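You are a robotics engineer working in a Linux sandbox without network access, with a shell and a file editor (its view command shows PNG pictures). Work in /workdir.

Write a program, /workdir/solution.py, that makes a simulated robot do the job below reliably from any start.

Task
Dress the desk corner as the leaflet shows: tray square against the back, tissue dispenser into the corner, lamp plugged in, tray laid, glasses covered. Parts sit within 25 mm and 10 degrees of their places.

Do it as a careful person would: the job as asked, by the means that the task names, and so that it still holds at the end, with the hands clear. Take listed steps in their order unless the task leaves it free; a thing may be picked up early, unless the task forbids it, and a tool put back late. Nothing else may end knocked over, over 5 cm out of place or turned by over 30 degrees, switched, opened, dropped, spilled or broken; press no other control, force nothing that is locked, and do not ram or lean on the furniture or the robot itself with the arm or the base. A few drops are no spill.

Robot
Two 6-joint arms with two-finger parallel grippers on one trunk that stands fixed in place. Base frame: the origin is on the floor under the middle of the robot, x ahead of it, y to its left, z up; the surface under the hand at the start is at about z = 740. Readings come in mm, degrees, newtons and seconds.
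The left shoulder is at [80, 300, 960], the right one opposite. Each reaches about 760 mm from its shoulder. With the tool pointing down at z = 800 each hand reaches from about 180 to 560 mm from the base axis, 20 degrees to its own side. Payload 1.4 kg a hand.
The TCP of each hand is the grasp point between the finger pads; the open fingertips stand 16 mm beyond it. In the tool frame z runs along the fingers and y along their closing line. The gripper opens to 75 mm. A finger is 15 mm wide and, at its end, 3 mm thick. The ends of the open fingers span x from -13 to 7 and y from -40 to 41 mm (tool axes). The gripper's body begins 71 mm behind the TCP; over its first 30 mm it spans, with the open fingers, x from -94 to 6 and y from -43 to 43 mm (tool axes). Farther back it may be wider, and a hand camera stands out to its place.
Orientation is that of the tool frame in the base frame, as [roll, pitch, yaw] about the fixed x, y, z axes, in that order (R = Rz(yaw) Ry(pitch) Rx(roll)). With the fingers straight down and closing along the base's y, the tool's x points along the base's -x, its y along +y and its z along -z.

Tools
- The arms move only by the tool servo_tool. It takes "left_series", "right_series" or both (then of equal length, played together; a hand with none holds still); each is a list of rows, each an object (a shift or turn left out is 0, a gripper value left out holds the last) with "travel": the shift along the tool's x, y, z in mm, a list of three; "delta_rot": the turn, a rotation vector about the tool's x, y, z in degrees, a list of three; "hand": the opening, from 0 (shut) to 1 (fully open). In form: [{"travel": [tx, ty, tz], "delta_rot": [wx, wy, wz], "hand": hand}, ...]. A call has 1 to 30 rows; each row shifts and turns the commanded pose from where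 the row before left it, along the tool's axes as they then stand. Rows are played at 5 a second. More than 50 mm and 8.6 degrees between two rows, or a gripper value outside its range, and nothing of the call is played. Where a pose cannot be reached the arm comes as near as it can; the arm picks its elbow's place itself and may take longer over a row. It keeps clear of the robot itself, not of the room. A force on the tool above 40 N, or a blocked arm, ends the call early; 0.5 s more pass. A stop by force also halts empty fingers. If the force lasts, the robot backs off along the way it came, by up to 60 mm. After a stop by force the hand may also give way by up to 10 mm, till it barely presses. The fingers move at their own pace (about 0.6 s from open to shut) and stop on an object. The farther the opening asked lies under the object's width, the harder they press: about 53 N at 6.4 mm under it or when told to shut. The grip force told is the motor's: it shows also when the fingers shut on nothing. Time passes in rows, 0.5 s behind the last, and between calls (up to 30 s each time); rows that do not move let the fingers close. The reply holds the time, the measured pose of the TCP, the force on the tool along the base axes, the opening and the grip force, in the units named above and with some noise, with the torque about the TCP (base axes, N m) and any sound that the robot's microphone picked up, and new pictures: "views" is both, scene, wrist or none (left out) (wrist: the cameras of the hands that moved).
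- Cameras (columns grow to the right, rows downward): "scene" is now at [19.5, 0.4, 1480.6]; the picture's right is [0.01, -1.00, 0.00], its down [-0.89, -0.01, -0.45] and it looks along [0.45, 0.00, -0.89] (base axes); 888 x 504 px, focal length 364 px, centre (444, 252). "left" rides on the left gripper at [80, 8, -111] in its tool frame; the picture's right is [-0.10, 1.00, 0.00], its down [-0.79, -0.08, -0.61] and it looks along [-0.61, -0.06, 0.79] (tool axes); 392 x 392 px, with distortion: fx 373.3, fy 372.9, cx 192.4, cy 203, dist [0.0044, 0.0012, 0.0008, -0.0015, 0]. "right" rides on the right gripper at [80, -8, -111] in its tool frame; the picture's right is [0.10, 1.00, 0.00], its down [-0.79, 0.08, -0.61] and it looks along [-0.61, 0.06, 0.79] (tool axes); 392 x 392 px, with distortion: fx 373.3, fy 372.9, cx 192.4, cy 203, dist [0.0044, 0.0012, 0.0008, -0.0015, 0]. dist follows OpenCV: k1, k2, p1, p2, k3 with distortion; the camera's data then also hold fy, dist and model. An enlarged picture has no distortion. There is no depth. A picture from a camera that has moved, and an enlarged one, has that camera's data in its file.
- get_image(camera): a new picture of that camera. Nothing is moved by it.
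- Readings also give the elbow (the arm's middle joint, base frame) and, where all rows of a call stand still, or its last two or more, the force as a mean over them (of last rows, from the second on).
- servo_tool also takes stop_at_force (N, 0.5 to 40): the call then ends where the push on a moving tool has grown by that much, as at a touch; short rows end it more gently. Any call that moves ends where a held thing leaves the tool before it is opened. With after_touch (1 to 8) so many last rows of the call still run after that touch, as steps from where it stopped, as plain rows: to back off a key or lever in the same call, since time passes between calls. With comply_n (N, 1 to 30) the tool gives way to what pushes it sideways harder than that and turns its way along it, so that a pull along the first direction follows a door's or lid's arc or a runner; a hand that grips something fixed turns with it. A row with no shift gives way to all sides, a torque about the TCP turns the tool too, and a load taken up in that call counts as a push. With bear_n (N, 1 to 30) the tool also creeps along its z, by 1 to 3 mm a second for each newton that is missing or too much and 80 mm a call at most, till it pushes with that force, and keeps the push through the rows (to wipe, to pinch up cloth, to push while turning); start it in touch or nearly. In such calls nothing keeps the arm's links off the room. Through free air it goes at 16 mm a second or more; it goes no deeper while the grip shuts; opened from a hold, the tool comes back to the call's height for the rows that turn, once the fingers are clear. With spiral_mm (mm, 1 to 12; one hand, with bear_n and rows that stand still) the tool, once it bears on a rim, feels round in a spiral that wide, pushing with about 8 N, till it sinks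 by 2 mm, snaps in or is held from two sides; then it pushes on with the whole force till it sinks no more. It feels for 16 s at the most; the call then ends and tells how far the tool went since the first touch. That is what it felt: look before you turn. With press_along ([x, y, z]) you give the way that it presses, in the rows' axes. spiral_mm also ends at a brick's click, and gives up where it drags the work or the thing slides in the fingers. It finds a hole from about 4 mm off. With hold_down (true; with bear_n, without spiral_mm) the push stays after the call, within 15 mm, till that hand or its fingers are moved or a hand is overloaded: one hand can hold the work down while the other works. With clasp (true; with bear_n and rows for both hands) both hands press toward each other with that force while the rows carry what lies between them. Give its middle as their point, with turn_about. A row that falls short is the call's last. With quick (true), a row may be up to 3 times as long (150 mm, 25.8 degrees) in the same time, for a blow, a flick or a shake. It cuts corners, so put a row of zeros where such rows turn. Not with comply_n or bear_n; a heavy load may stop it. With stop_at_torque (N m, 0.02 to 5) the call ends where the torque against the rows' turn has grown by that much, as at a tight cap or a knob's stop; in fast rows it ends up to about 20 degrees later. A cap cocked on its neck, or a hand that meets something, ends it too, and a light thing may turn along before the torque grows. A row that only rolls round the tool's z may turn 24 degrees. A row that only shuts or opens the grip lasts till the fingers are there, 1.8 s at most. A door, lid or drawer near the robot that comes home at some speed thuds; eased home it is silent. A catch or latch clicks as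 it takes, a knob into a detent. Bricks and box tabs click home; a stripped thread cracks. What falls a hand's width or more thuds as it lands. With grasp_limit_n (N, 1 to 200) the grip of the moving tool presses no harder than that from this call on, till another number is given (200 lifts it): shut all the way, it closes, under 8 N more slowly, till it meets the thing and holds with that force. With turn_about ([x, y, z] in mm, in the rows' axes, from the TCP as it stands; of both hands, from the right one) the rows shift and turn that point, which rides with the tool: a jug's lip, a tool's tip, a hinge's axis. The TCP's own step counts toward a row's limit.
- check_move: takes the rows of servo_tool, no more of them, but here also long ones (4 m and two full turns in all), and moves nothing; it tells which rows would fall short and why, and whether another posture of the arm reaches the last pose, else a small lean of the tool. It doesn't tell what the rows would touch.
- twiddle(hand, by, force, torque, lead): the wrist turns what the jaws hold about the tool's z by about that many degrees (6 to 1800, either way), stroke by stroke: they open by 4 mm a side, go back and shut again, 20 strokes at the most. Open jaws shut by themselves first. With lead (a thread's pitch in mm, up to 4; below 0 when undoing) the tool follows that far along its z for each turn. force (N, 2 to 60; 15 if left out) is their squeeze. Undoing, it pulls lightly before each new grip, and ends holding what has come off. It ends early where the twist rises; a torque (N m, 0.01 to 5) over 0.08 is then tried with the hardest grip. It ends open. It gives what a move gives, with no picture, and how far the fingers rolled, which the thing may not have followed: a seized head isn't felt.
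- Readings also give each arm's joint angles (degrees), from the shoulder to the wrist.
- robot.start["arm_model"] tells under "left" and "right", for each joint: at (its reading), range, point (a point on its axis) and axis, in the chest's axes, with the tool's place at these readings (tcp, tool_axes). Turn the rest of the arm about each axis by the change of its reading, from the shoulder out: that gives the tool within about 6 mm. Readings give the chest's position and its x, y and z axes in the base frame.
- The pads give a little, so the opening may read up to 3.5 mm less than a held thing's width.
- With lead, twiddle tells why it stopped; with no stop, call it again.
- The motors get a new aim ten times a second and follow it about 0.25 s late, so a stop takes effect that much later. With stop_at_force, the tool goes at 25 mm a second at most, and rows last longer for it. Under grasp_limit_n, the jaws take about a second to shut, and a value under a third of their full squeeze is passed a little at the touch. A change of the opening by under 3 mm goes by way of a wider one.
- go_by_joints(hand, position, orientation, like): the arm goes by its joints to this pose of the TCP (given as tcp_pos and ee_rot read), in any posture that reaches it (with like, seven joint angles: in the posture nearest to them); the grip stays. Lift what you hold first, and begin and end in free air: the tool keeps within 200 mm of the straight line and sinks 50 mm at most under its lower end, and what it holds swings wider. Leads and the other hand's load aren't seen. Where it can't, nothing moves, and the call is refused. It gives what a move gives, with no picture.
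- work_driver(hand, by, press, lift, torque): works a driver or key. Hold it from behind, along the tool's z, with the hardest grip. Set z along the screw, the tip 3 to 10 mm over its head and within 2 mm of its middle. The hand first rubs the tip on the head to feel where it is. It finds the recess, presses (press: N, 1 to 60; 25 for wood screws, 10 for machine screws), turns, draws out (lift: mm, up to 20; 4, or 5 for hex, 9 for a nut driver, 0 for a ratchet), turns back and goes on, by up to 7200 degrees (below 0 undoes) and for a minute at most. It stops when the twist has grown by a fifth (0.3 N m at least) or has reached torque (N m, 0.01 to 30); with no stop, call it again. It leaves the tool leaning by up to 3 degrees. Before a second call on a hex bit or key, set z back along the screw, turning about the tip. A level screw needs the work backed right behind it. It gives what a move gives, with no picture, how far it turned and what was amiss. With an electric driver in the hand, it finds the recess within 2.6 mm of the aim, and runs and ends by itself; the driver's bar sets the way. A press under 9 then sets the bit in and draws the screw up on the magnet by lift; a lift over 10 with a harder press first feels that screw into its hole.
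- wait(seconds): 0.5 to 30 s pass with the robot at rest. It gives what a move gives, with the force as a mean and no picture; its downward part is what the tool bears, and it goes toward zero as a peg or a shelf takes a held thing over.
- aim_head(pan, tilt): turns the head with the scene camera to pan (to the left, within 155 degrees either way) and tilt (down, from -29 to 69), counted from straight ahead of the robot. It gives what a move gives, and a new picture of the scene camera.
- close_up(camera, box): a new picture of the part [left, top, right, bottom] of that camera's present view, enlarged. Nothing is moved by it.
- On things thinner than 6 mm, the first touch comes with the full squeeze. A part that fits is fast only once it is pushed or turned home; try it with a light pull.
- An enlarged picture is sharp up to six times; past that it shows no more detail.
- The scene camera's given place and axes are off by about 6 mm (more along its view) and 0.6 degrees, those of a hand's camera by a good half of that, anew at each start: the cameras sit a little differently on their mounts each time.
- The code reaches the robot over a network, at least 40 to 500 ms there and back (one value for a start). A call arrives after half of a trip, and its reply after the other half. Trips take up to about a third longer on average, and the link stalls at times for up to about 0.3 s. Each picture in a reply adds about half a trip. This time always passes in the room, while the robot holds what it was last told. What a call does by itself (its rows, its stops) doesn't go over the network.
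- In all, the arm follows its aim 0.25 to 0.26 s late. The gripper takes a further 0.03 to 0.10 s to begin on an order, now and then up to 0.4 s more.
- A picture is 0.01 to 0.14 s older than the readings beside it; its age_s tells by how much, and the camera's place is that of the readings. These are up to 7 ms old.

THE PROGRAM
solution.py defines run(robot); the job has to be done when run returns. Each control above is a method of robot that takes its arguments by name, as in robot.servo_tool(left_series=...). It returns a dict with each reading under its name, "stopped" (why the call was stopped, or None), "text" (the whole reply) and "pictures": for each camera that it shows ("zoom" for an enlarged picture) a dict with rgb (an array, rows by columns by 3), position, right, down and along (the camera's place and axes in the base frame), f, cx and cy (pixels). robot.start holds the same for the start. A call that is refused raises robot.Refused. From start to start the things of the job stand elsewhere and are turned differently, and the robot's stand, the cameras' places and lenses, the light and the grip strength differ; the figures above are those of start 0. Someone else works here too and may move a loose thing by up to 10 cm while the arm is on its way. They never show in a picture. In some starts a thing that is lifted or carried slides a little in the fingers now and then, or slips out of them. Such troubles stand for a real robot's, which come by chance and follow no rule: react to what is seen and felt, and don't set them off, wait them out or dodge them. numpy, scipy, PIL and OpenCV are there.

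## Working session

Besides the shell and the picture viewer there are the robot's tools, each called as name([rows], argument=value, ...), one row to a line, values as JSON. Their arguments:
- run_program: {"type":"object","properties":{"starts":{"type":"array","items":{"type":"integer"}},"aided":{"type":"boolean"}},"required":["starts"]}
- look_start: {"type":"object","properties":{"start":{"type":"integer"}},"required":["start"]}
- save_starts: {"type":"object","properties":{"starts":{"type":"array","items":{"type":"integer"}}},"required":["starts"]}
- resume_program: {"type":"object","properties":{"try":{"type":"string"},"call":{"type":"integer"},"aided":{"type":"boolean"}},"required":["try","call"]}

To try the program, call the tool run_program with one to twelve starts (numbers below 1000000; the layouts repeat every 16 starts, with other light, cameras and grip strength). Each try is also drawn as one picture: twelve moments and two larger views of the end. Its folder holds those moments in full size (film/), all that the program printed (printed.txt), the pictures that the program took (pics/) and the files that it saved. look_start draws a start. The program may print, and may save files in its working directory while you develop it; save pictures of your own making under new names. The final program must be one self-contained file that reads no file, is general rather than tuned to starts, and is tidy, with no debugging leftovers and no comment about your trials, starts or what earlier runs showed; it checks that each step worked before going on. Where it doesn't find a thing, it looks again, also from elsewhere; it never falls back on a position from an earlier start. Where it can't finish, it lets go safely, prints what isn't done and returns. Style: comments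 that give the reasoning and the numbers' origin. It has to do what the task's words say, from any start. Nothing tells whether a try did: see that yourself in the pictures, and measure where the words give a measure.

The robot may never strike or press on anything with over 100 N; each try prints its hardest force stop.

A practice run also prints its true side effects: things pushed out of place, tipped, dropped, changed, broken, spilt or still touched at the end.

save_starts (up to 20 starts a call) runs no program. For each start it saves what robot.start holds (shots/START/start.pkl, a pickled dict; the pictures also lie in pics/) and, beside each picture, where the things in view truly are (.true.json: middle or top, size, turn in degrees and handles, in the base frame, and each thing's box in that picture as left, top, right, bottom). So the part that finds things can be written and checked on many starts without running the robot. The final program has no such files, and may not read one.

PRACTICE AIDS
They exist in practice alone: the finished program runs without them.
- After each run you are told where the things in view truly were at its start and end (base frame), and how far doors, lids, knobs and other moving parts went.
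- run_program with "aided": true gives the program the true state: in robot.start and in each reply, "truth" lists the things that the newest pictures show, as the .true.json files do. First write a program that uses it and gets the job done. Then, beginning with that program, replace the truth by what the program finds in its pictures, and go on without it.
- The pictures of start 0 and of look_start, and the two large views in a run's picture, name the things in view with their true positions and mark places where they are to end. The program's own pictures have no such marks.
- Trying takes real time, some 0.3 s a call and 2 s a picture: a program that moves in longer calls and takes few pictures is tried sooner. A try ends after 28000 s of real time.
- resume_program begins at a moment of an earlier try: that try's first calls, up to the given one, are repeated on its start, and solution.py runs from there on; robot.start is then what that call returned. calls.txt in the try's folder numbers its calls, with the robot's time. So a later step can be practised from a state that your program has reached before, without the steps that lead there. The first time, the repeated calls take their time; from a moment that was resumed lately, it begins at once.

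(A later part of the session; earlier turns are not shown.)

```bash
cd /workdir; cat src/f_desk.py; cat src/b_vision.py | head -310
```

```text
# ---------------------------------------------------------------------------
# What is known of the desk
# ---------------------------------------------------------------------------
class Sighting:
    """A thing's outline fitted to pictures near a trial pose, and how far the pictures bear it out."""

    def __init__(self, views, thing, guess):
        self.T, self.guess = guess.T, guess
        weights, times, score = np.abs(thing.samples[:, 4]), 0, 0
        for view in views:
            poses = facing(view, thing, self.T[None])
            seen = view.sees(apply(poses[0], thing.samples[:, :3]), guess.hulls)
            times, score = times + seen, score + colour_scores(view, thing.samples[seen], poses)[0]
        self.visible = weights @ np.minimum(times, 2) / weights.sum()  # 1: all of it shows; 2: all of it twice
        self.colour = score / max(weights @ times, 0.1)
        self.merit = (self.colour + guess.share) * math.sqrt(self.visible)
        # True sightings reach 0.7 or more in both measures; look-alikes fail in at least one.
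        self.holds = (self.visible > 0.3 and guess.seen >= 15 and min(self.colour, guess.share) > 0.45
                      and self.colour + guess.share > 1.25)
        # From low down the colour samples miss, but an outline that stays put tells enough.
        self.stays = self.holds or guess.seen >= 12 and guess.share > 0.7
        self.gone = not self.stays and guess.seen >= 12 and guess.share < 0.5


def facing(view, thing, poses):
    """The poses, turned toward the eye if the thing is round."""
    if thing.period:
        return poses
    eye = apply(inv(poses), view.eye)
    return poses @ turn(2, np.arctan2(eye[:, 1], eye[:, 0]))


class Desk:
    def __init__(self, robot):
        self.robot = robot
        self.corner, self.leaflet, self.tray, self.dispenser = Corner(), Leaflet(), Tray(), Dispenser()
        self.lamp, self.remote = Lamp(), Remote()
        self.bottles, self.tumblers, self.covers = [Bottle(), Bottle()], [Tumbler(), Tumbler()], [Cover(), Cover()]
        # The most distinct things are sought first, so that they can't be taken for the others.
        self.loose = [self.tray, self.dispenser, *self.bottles, self.lamp, *self.covers, self.remote, *self.tumblers]
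        self.uneven = []  # places where a load came down on something unseen
        self.plain, self.given_scene_pose, self.scene_pose, self.wood = None, None, None, {}

    def known(self, *without):
        return [t for t in [self.corner, self.leaflet] + self.loose if t.T is not None and t not in without]

    def missing(self, *more):
        return [thing for thing in [*more, *self.loose] if thing.T is None]

    def solids(self, *without):
        return [solid for thing in self.known(*without) for solid in thing.solids_at(thing.T)]

    def hulls(self, *without):
        robot = [part.hull for part in (ROBOT_BODY, *PARKED_BULK.values())]
        return robot + [hull for thing in self.known(*without) for hull in thing.hulls()]

    def places(self, step, margin=0):
        """Points all over the desk top; before the corner is found, all over the arms' range."""
        if self.corner.T is None:
            return grid(np.arange(250, 850, step), np.arange(-450, 550, step), [DESK_Z])
        x0, x1, y0, y1 = np.array(DESK_AREA) + (margin, -margin, margin, -margin)
        return apply(self.corner.T, grid(np.arange(x0, x1, step), np.arange(y0, y1, step), [0]))

    def floor(self, places):
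        """The height at which something stands at these places: on the tray or on the desk."""
        if self.tray.T is None:
            return np.full(len(places), DESK_Z)
        return DESK_Z + Tray.FLOOR * (Tray.bulk.at(self.tray.T).distance(places * (1, 1, 0) + (DESK_Z + 9) * UP) < 0)

    def find_wood(self, view, camera):
        """Take the wood's colour from the warmer half of the bare desk; if little shows, from before.

        Wood is the warmest thing about, by 0.12 or more, which tells it from things not yet found.
        """
        def middle(shades, percentile):
            return np.median(shades[shades[:, 1] >= np.percentile(shades[:, 1], percentile)], axis=0)

        if camera not in self.wood:
            self.wood[camera] = middle(view.shade[::4, ::4].reshape(-1, 3), 85)
        points = self.places(12, 20)
        shades = sample(view.shade, view.project(points[view.sees(points, self.hulls())]))
        shades = shades[shades[:, 1] > self.wood[camera][1] - 0.07]
        if len(shades) > 30:
            self.wood[camera] = middle(shades, 30)
        view.wood = self.wood[camera]

    def sighting(self, views, thing, T, doubt):
        """Fit the thing's outline, starting from T, which may be off by doubt."""
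        guess = thing.guess(T, doubt, self.hulls(thing))
        if len(views) > 1:  # only the nearest that show it, as colours and fine edges fade with the distance
            merits = np.array([len(guess.edges_in(view)) / norm(T[:3, 3] - view.eye) ** 3 for view in views])
            views = [views[k] for k in np.argsort(-merits)[:3] if merits[k] >= 0.25 * merits.max()]
        reach = np.clip(1.5 * doubt * max(view.f / norm(T[:3, 3] - view.eye) for view in views), 4, 20)
        cameras = [Guess(view.T, view.doubt) for view in views]
        fit_outlines(views, cameras, [guess], (reach, 0.7 * reach, 0.4 * reach + 2, 3, 2.5))
        sighting = Sighting(views, thing, guess)
        for view, camera in zip(views, cameras):
            view.T = camera.base
        return sighting

    def search(self, views, thing, doubt=0):
        """Look for the thing all over the pictures; returns the best sighting that holds, if any."""
        places, hulls = self.places(thing.step, thing.inset), self.hulls(thing)
        if thing is not self.tray:
            places[:, 2] = self.floor(places)
        colour, points = thing.anchors
        height, likely = points[0][2] * UP, np.zeros(len(places), bool)
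        for view in views:
            near = cv2.dilate(view.colour(colour), np.ones((3, 3)))
            hits = sample(near, view.project(places + height), cv2.BORDER_CONSTANT) > 0
            likely[hits] |= view.sees(places[hits] + height, hulls)
        places = places[likely]
        places = places[gaps(self.solids(thing), places[:, None] + 12 * UP, 0) > 8]
        trials = [standing(*places.T, yaw) @ shift(-x, -y) for yaw in thing.yaws for x, y, _ in points]
        scores = np.zeros((len(trials), len(places)))
        for view in views:
            p = view.local(places + height)
            shown = (np.abs(p[:, :2]) < p[:, 2:] * view.centre / view.f + thing.reach).all(1)
            shown[shown] = in_sight(view.eye, places[shown] + height, hulls)
            scores[:, shown] += [colour_scores(view, thing.samples, facing(view, thing, poses[shown]))
                                 for poses in trials]
        which, scores, found = scores.argmax(0), scores.max(0) / np.abs(thing.samples[:, 4]).sum(), []
        while len(scores) and scores.max() > 0.1 and len(found) < 4 * len(thing.variants):
            k = scores.argmax()
            found += [self.sighting(views, thing, trials[which[k]][k] @ turn(2, variant), 2 * thing.step + doubt)
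                      for variant in thing.variants]
            scores[norm(places - places[k]) < 5 * thing.step] = -1
        found += [self.sighting(views, thing, home, 6) for home in thing.homes
                  if not any(norm(home[:3, 3] - other.T[:3, 3]) < 30 for other in self.known(thing, self.tray))]
        return max((s for s in found if s.holds), key=lambda s: s.merit, default=None)

    def scene_view(self):
        """The scene camera's picture at twice its size, put together from four close-ups."""
        plain = self.plain
        height, width = plain["rgb"].shape[:2]
        whole = dict(plain, rgb=np.zeros((2 * height, 2 * width, 3), np.uint8),
                     f=2 * plain["f"], cx=2 * plain["cx"], cy=2 * plain["cy"])
        for left, top in grid((0, width // 2), (0, height // 2)).tolist():
            part = self.robot.close_up(camera="scene", box=[left, top, left + width // 2, top + height // 2])
            part = part["pictures"]["zoom"]
            scale = whole["f"] / part["f"]
            to_whole = np.array([[scale, 0, whole["cx"] - 0.5 - scale * (part["cx"] - 0.5)],
                                 [0, scale, whole["cy"] - 0.5 - scale * (part["cy"] - 0.5)]])
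            cv2.warpAffine(part["rgb"], to_whole, (2 * width, 2 * height), whole["rgb"], cv2.INTER_NEAREST,
                           cv2.BORDER_TRANSPARENT)
        view = View(whole)
        if self.scene_pose is not None:
            view.T = self.scene_pose
        self.find_wood(view, "scene")
        return view

    def calibrate_scene(self, view):
        """Fit the scene camera's pose to the robot's own front edge and to everything known."""
        def front_edge(_):
            sides = [line((135, y, 860), (160, y, 860), (0, -y, 0), DARK, 6) for y in (-430, 430)]
            front = [line((162, -430, 860), (162, 430, 860), (-1, 0, 0), kind, 40) for kind in (DARK, COOL)]
            return np.vstack(sides + front)

        things = [thing for thing in self.known() if thing is not self.leaflet]
        camera = Guess(self.given_scene_pose, [5, 5, 7] + [0.6 * DEG] * 3)
        camera.u = np.linalg.solve(camera.root, twist_of(inv(camera.base) @ view.T))
        guesses = [thing.guess(thing.T, 15, self.hulls(thing)) for thing in things]
        fit_outlines([view], [camera], guesses + [Guess(np.eye(4), [0.5, 0.5, 0.5, 0, 0, 0], front_edge)],
                     (20, 14, 10, 6, 4, 3, 2.5) if len(things) == 1 else (4, 3, 2.5))
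        self.scene_pose = view.T
        for thing, guess in zip(things, guesses):
            thing.T = guess.T

    def update(self, view, doubt):
        """Check each thing where it is believed to be, then search for those that are missing."""
        for thing in self.known(self.corner):
            sighting = max((self.sighting([view], thing, thing.T, off) for off in (3, 10)), key=lambda s: s.merit)
            if sighting.holds:
                thing.T, thing.doubt = sighting.T, doubt
            elif sighting.visible > 0.6:
                thing.lose()
        self.seek([view], self.missing(self.leaflet), doubt)

    def seek(self, views, things, doubt):
        """Find these things afresh; returns those that two pictures don't yet bear out."""
        unsure = []
        for thing in things:
            thing.T = None
        for thing in things:
            sighting = self.search(views, thing)
            if sighting:
                thing.T, thing.doubt = sighting.T, doubt
            if not sighting or sighting.visible < thing.enough or any(isinstance(t, thing.mimics) for t in unsure):
                unsure.append(thing)
        return unsure

    def find_corner(self):
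        """Find the socket with the head camera, turned elsewhere if need be; from then on the head stays as it is."""
        for pan, tilt in ((0, 60), (0, 50), (20, 55), (-20, 55)):
            self.plain = self.robot.aim_head(pan=pan, tilt=tilt)["pictures"]["scene"]
            view = self.scene_view()
            sighting = self.search([view], self.corner)
            if sighting:
                self.corner.T, self.given_scene_pose = sighting.T, view.T
                self.calibrate_scene(view)
                self.find_wood(view, "scene")
                self.seek([view], self.missing(self.leaflet), 1.0)
                self.calibrate_scene(view)
                return self.update(view, 1.0)

    def spot_corner(self, arm):
        """Look for the socket with a hand camera whose true pose is still some degrees in doubt."""
        view = arm.view()
        self.find_wood(view, arm.side)
        view.doubt = np.array([8, 8, 8, 2.5 * DEG, 2.5 * DEG, 2.5 * DEG])
        sighting = self.search([view], self.corner, 25)
        if sighting:
            self.corner.T = sighting.T

    def survey(self):
        """Look over the desk with the scene camera; the arms must be out of its sight."""
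        view = self.scene_view()
        self.update(view, 1.0)
        return view

    def glance(self, arm):
        """Look with the hand camera, which corrects the hand's pose and the things in sight.

        Returns the view and a sighting for each thing that should show in it.
        """
        view = arm.view()
        self.find_wood(view, arm.side)
        sightings = {arm.held: self.look_at_load(view, arm)} if arm.held else {}

        def fresh(things):
            return [thing.guess(thing.T, max(thing.doubt, 0.5), self.hulls(thing)) for thing in things]

        things = self.known(arm.held, self.leaflet)
        parts = [guess.edges_in(view) for guess in fresh(things)]
        things, E = [thing for thing, part in zip(things, parts) if len(part) > 5], np.vstack(parts)
        if not things:
            return view, sightings
        # How far off the edges may show, as an angle: from the hand's turns and from its shifts.
        root = arm.guess().root
        spread = norm(root[3:]).max() + norm(root[:3]).max() / np.median(norm(E[:, :3] - view.eye))
        reach = np.clip(2 * spread * view.f, 6, 16)
        starts = [view.T] + (rough_aims(view, E, min(2 * spread, 8 * DEG), 3) if spread > 1.3 * DEG else [])
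        fits = []
        for start in starts:
            hand, guesses = arm.guess(), fresh(things)
            hand.u = np.linalg.solve(hand.root, twist_of(inv(hand.base) @ start @ inv(arm.mount)))
            agreed = fit_outlines([view], [hand], guesses, (reach, 0.8 * reach, 0.5 * reach + 1, 4, 3, 2.5), arm.mount)
            fits.append((agreed - hand.u @ hand.u, hand, guesses))
        _, hand, guesses = max(fits, key=lambda fit: fit[0])
        view.T = hand.T @ arm.mount
        self.last_hand = hand  # DEV
        if hand.share > 0.45 and hand.seen > 20:
            arm.learn(hand)
        for thing, guess in zip(things, guesses):
            sighting = Sighting([view], thing, guess)
            if not sighting.stays and guess.seen >= 12:  # it may only be a little farther off than was thought
                loosely = self.sighting([view], thing, thing.T, 10)
                sighting = loosely if loosely.holds else sighting
            if sighting.stays and sighting.visible > 0.3 and thing is not self.corner:  # a sliver would mislead
                thing.T, thing.doubt = sighting.T, 1.0
            elif sighting.gone and sighting.visible > 0.6 and thing is not self.corner:
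                thing.doubt = 3.0
            sightings[thing] = sighting
        return view, sightings

    def look_at_load(self, view, arm):
        """See how the held thing lies in the fingers: as before, as it was taken, or else sunk or swung between the pads."""
        thing, tool = arm.held, arm.T
        pinch = standing(*apply(tool, PINCH), heading_of(tool))

        def slipped(sunk, swung):
            return pinch @ shift(0, 0, -sunk) @ turn(1, swung * DEG) @ inv(pinch) @ thing.T
< truncated lines 275-309 >
...0.04, 0.12)],
                          [(-9, 9), (0.25, 9), (-9, -0.12)],
                          [(-0.6, 0.3), (-0.10, 0.10), (-0.06, 0.06)]], np.float32)
COLOUR_SOFTNESS = np.array([0.1, 0.04, 0.025], np.float32)

# What is expected across an edge, going from outside to inside: weights on
# (brightness, warmth) whose sum has to rise there.  ANY takes every step; MILKY is glass, which
# is cooler than the wood and brighter than the tray.
ANY, BRIGHT, DARK, COOL, WARM, MILKY = range(6)
STEP_OF = np.array([[0, 0], [1, 0], [-1, 0], [0, -1], [0, 1], [0.5, -1]], np.float32)


class View:
    """A picture as a pinhole camera at pose T (x right, y down, z ahead)."""

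    def __init__(self, picture):
        rgb = np.ascontiguousarray(picture["rgb"])
        # The given centre counts from the picture's edge, not from the first pixel's middle.
        self.f, self.centre = picture["f"], np.array([picture["cx"], picture["cy"]]) - 0.5
        if "dist" in picture:
            K = np.array([[self.f, 0, self.centre[0]], [0, self.f, self.centre[1]], [0, 0, 1]])
            lens = K.copy()
            lens[1, 1] = picture.get("fy", self.f)
            maps = cv2.initUndistortRectifyMap(lens, np.asarray(picture["dist"], float), None, K,
                                               rgb.shape[1::-1], cv2.CV_32FC1)
            rgb = cv2.remap(rgb, *maps, cv2.INTER_LINEAR, borderMode=cv2.BORDER_REPLICATE)
        self.rgb, self.size = rgb, np.array(rgb.shape[1::-1])
        self.T = shift(*picture["position"])
        axes = np.array([picture[k] for k in ("right", "down", "along")]).T
        self.T[:3, :3] = Rotation.from_matrix(axes).as_matrix()
        self.screens = []  # hulls in the camera's own frame, such as the fingers
        self.doubt = np.zeros(6)  # how far a search may take the camera to be off
        # The offset of 25 grey levels keeps the grain of dark parts from counting as colour.
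        smooth = cv2.GaussianBlur(rgb.astype(np.float32), (0, 0), 0.8) + 25
        mix = np.array([[1 / 3, 1 / 3, 1 / 3], [1, 0, -1], [-0.5, 1, -0.5]], np.float32)
        self.shade = cv2.GaussianBlur(cv2.transform(np.log(smooth), mix), (0, 0), 0.7)
        grey = cv2.transform(smooth, mix[:1])
        # Edges are sought in the root of the brightness, where the grain is about even.
        self.relief = np.dstack([2 * np.sqrt(grey / np.median(grey[::4, ::4])), 2 * self.shade[..., 1]])
        self.wood, self.colour_maps = None, {}

    @property
    def eye(self):
        return self.T[:3, 3]

    def local(self, points):
        return (np.asarray(points, float) - self.eye) @ self.T[:3, :3]

    def project(self, points):
        p = self.local(points)
        return self.centre + self.f * p[..., :2] / np.maximum(p[..., 2:], 1.0)

    def sees(self, points, hulls=()):
        """Which points are in the picture and not behind a hull."""
        (u, v), (width, height) = self.project(points).T, self.size
        seen = (u > 2) & (u < width - 3) & (v > 2) & (v < height - 3) & (self.local(points)[:, 2] > 30)
        seen[seen] = in_sight(self.eye, points[seen], [*hulls, *[screen.at(self.T) for screen in self.screens]])
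        return seen

    @cached_property
    def unscreened(self):
        """For each pixel, 0 if a screen covers it, else 1; worked out for every fourth."""
        pixels = grid(*[np.arange(1.5, side, 4) for side in self.size])
        free = in_sight(np.zeros(3), np.c_[pixels - self.centre, np.full(len(pixels), self.f)], self.screens)
        return cv2.resize(free.reshape(len(set(pixels[:, 0])), -1).T.astype(np.float32), self.size.tolist())

    def colour(self, colour):
        """For each pixel, from -1 to 1, whether it has that colour; 0 where it is screened."""
        if colour not in self.colour_maps:
            inside = [np.minimum(shade - low, high - shade) / soft for shade, (low, high), soft in
                      zip(cv2.split(self.shade), COLOUR_RANGES[colour] + self.wood[:, None], COLOUR_SOFTNESS)]
            self.colour_maps[colour] = np.clip(np.minimum.reduce(inside), -1, 1) * self.unscreened
        return self.colour_maps[colour]


def sample(image, pixels, border=cv2.BORDER_REPLICATE):
    flat = np.asarray(pixels, np.float32).reshape(-1, 2)
    rows = np.resize(flat, (len(flat) // 4096 + 1, min(len(flat) + 1, 4096), 2))  # remap limits each side
    values = cv2.remap(image, rows, None, cv2.INTER_LINEAR, borderMode=border)
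    return values.reshape((-1,) + image.shape[2:])[:len(flat)].reshape(pixels.shape[:-1] + image.shape[2:])


def spots(points, colour, weight):
    """Colour samples (place, colour, weight); a negative weight stands for 'not this colour'."""
    points = np.atleast_2d(points)[:, :3]
    return np.c_[points, np.full(len(points), colour), np.full(len(points), weight / len(points))]


def colour_scores(view, samples, poses):
    """For each pose, the weighted sum of how well the samples' colours match."""
    rows = (inv(view.T) @ poses)[:, :3].transpose(1, 0, 2).astype(np.float32, order="C")
    score = np.zeros(len(poses))
    for colour in np.unique(samples[:, 3]).astype(int):
        group = samples[samples[:, 3] == colour].astype(np.float32)
        x, y, z = rows @ np.c_[group[:, :3], np.ones(len(group), np.float32)].T
        scale = view.f / np.maximum(z, 1)
        pixels = np.stack([x * scale + float(view.centre[0]), y * scale + float(view.centre[1])], -1)
        score += sample(view.colour(colour), pixels, cv2.BORDER_CONSTANT) @ group[:, 4]
    return score


# ---------------------------------------------------------------------------
# Outlines, and fitting them to a picture
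# ---------------------------------------------------------------------------
def edges(points, along, inward, kind):
    """Edge samples, one row each: place, direction, the way to the inside, expected step."""
    return np.hstack([points, np.broadcast_to(along, points.shape), np.broadcast_to(inward, points.shape),
                      np.full((len(points), 1), kind)])


def placed(T, E):
    R = T[:3, :3].T
    return np.hstack([apply(T, E[:, :3]), E[:, 3:6] @ R, E[:, 6:9] @ R, E[:, 9:]])


def line(a, b, inward, kind, count):
    a, b = np.asarray(a, float), np.asarray(b, float)
    t = (np.arange(count)[:, None] + 0.5) / count
    return edges(a + t * (b - a), unit(b - a), inward, kind)


def ring(r, z, kind, count=32, start=0.0, span=2 * math.pi, ry=None):
    a = start + (np.arange(count) + 0.5) * span / count
    c, s, zero, ry = np.cos(a), np.sin(a), np.zeros(count), r if ry is None else ry
    return edges(np.c_[r * c, ry * s, zero + z], unit(np.c_[-r * s, ry * c, zero]), -np.c_[c, s, zero], kind)


def rounded(hx, hy, radius, z, kind, spacing):
    """A level rectangle with rounded corners."""
    parts = []
    for k in range(4):
        a, b = (hx, hy) if k % 2 == 0 else (hy, hx)
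        side = line((a, radius - b, z), (a, b - radius, z), (-1, 0, 0), kind, math.ceil(2 * (b - radius) / spacing))
        bend = ring(radius, z, kind, int(1.6 * radius / spacing) + 1, 0, math.pi / 2)[:None if radius else 0]
        parts.append(placed(turn(2, k * math.pi / 2), np.vstack([side, placed(shift(a - radius, b - radius), bend)])))
    return np.vstack(parts)


def flanks(r0, z0, r1, z1, eye, kind, count):
    """The two outline edges of an upright cone as the eye sees them."""
    slope = (r1 - r0) / (z1 - z0)
    half = math.acos(np.clip((r0 + slope * (eye[2] - z0)) / max(norm(eye[:2]), 1), -1, 1))
    parts = []
    for a in (math.atan2(eye[1], eye[0]) + half, math.atan2(eye[1], eye[0]) - half):
        c, s = math.cos(a), math.sin(a)
        parts.append(line((r0 * c, r0 * s, z0), (r1 * c, r1 * s, z1), (-c, -s, 0), kind, count))
    return np.vstack(parts)


def arc(r, z, eye, kind, near=True, count=12, span=140 * DEG):
    """The part of a level circle on the eye's side, or on the far side."""
    return ring(r, z, kind, count, math.atan2(eye[1], eye[0]) - span / 2 + (0 if near else math.pi), span)


def block(low, high, radius, eye, kind, spacing):
    """The outline of a box with rounded edges as the eye sees it."""
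    low, high = np.asarray(low, float), np.asarray(high, float)
    parts = [np.zeros((0, 10))]
    for axis, si, sj in grid(range(3), (-1, 1), (-1, 1)).astype(int):
        i, j = (axis + 1) % 3, (axis + 2) % 3
        core, out = np.zeros(3), np.zeros(3)
        core[i] = high[i] - radius if si > 0 else low[i] + radius
        core[j] = high[j] - radius if sj > 0 else low[j] + radius
        di, dj = si * (eye[i] - core[i]) - radius, sj * (eye[j] - core[j]) - radius
        if (di > 0) != (dj > 0):  # one of the two faces is turned to the eye, the other away
            out[i], out[j] = si * abs(dj), sj * abs(di)
            a, b = core + radius * unit(out), core + radius * unit(out)
            a[axis], b[axis] = low[axis] + radius + 1, high[axis] - radius - 1
            parts.append(line(a, b, -unit(out), kind, int((high[axis] - low[axis]) / spacing) + 2))
    return np.vstack(parts)


def in_picture(view, E):
    """Pixels of edge samples, and their normals there, pointing inward."""
    pixels = view.project(E[:, :3])
    along = unit(view.project(E[:, :3] + E[:, 3:6]) - pixels)
    normal = np.c_[-along[:, 1], along[:, 0]]
    side = ((view.project(E[:, :3] + E[:, 6:9]) - pixels) * normal).sum(1)
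    return pixels, normal * np.where(side < 0, -1, 1)[:, None]


def strength(steps, kinds):
    """How strongly steps in (brightness, warmth) speak for edges of these kinds."""
    size = norm(steps)
    return np.where(kinds == ANY, size, np.clip(2 * (steps * STEP_OF[kinds]).sum(-1), 0, size))


def seek_edges(view, pixels, normal, kinds, reach):
    """Offset along each normal of the best step within reach (pixels), and its clarity from 0 to 1."""
    t = np.arange(-math.ceil(reach) - 2, math.ceil(reach) + 3)
    along = np.c_[normal[:, 1], -normal[:, 0]]
    across = pixels[:, None] + t[:, None] * normal[:, None]
    profile = np.mean([sample(view.relief, across + k * along[:, None]) for k in (-3, -1.5, 0, 1.5, 3)], axis=0)
    power = strength(profile[:, 2:] - profile[:, :-2], kinds[:, None])
    before, here, after, t = power[:, :-2], power[:, 1:-1], power[:, 2:], t[2:-2]
    # Among clear steps the nearest should win rather than the hardest, hence the root.
    merit = np.where((here >= before) & (here > after), np.sqrt(here), 0) * np.exp(-0.7 * (t / reach) ** 2)
    n, k = np.arange(len(pixels)), merit.argmax(1)
    before, here, after = before[n, k], here[n, k], after[n, k]
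    offset = t[k] + np.clip(0.5 * (before - after) / np.minimum(before - 2 * here + after, -1e-6), -0.5, 0.5)
    return offset, np.where(merit[n, k] > 0, np.clip((here - 0.02) / 0.06, 0, 1), 0)  # grain alone gives 0.02


class Guess:
    """An uncertain pose: base @ twist(root @ u), where u is expected to be about 1 in size.

    For a body, outline(eye) gives its edges and hulls are what may hide them.  A fit leaves u,
    its covariance, the number of edge samples in sight and the share of them that agreed.
    """

    def __init__(self, base, root, outline=None, hulls=()):
        self.base, self.root = base, np.diag(root) if np.ndim(root) == 1 else root
        self.outline, self.hulls = outline, hulls
        self.u, self.covariance, self.seen, self.share = np.zeros(6), np.eye(6), 0, 0.0

    @property
    def T(self):
        return self.base @ twist(self.root @ self.u)

    def edges_in(self, view):
        T = self.T
        E = placed(T, self.outline(apply(inv(T), view.eye)))
        return E[view.sees(E[:, :3], self.hulls)]

    def rates(self, points, gradients):
        """How a measure with these gradients at these points changes with u."""
        T = self.T
        along = gradients @ T[:3, :3]
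        return np.c_[along, np.cross(apply(inv(T), points), along)] @ self.root


def edge_misses(view, carrier, bodies, reach):
    """For each edge sample in sight: its body, its miss in pixels, its clarity, and how the guesses move it."""
    parts = [body.edges_in(view) for body in bodies]
    owner = np.repeat(np.arange(len(bodies)), [len(part) for part in parts])
    E = np.vstack(parts)
    pixels, normal = in_picture(view, E)
    miss, clarity = seek_edges(view, pixels, normal, E[:, 9].astype(int), reach)
    p = view.local(E[:, :3])
    gradients = (np.c_[normal, -(normal * p[:, :2]).sum(1) / p[:, 2]] * view.f / p[:, 2:]) @ view.T[:3, :3].T
    by_bodies = np.hstack([body.rates(E[:, :3], gradients) * (owner == k)[:, None] for k, body in enumerate(bodies)])
    return owner, miss, clarity, by_bodies, -carrier.rates(E[:, :3], gradients)


def fit_outlines(views, carriers, bodies, reaches, mount=np.eye(4)):
    """Adjust the cameras' carriers and the bodies till the outlines lie on the pictures' edges.

    reaches are the search ranges of the rounds, in pixels.  Returns the samples that agreed.
    """
    def aim():
        for view, carrier in zip(views, carriers):
            view.T = carrier.T @ mount

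    guesses = bodies + carriers
    for reach in reaches:
        aim()
        *columns, by_carriers = zip(*[edge_misses(*shot, bodies, reach) for shot in zip(views, carriers)])
        owner, miss, clarity, by_bodies = map(np.concatenate, columns)
        J, u = np.hstack([by_bodies, block_diag(*by_carriers)]), np.concatenate([guess.u for guess in guesses])
        step = np.zeros(len(u))
        for scale in np.maximum(reach * np.array([1, 0.6, 0.4, 0.3]), 0.8):  # ever stricter with stray edges
            weight = clarity / (1 + ((miss - J @ step) / scale) ** 2) ** 2 / max(1.0, reach / 3) ** 2
            covariance = inv(J.T @ (J * weight[:, None]) + np.eye(len(u)))
            step = covariance @ (J.T @ (weight * miss) - u)
        agreed = clarity * (np.abs(miss - J @ step) < 1.5)
        for k, guess in enumerate(guesses):
            own, mine = slice(6 * k, 6 * k + 6), agreed[owner == k] if k < len(bodies) else agreed
            guess.u, guess.covariance = u[own] + step[own], covariance[own, own]
            guess.seen, guess.share = len(mine), mine.sum() / max(len(mine), 1)
    aim()
    return agreed.sum()


def rough_aims(view, E, span, count):
    """The best few turns of the camera, within span about each axis, that bring edges near E."""
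    start, found = view.T, []
    offsets = grid(*[np.arange(-view.f * span, view.f * span, 3.0)] * 2)
    for roll in np.arange(-span, span + 1e-6, 1.5 * DEG):
        view.T = start @ turn(2, roll)
        pixels, normal = in_picture(view, E)
        trial = pixels + offsets[:, None]
        steps = sample(view.relief, trial + 2.5 * normal) - sample(view.relief, trial - 2.5 * normal)
        score = np.minimum(strength(steps, E[:, 9].astype(int)), 0.3).mean(1)
        du, dv = offsets[score.argmax()] / view.f
        found.append((score.max(), view.T @ twist([0, 0, 0, dv, -du, 0])))
    view.T = start
    return [T for _, T in sorted(found, key=lambda item: -item[0])[:count]]
```

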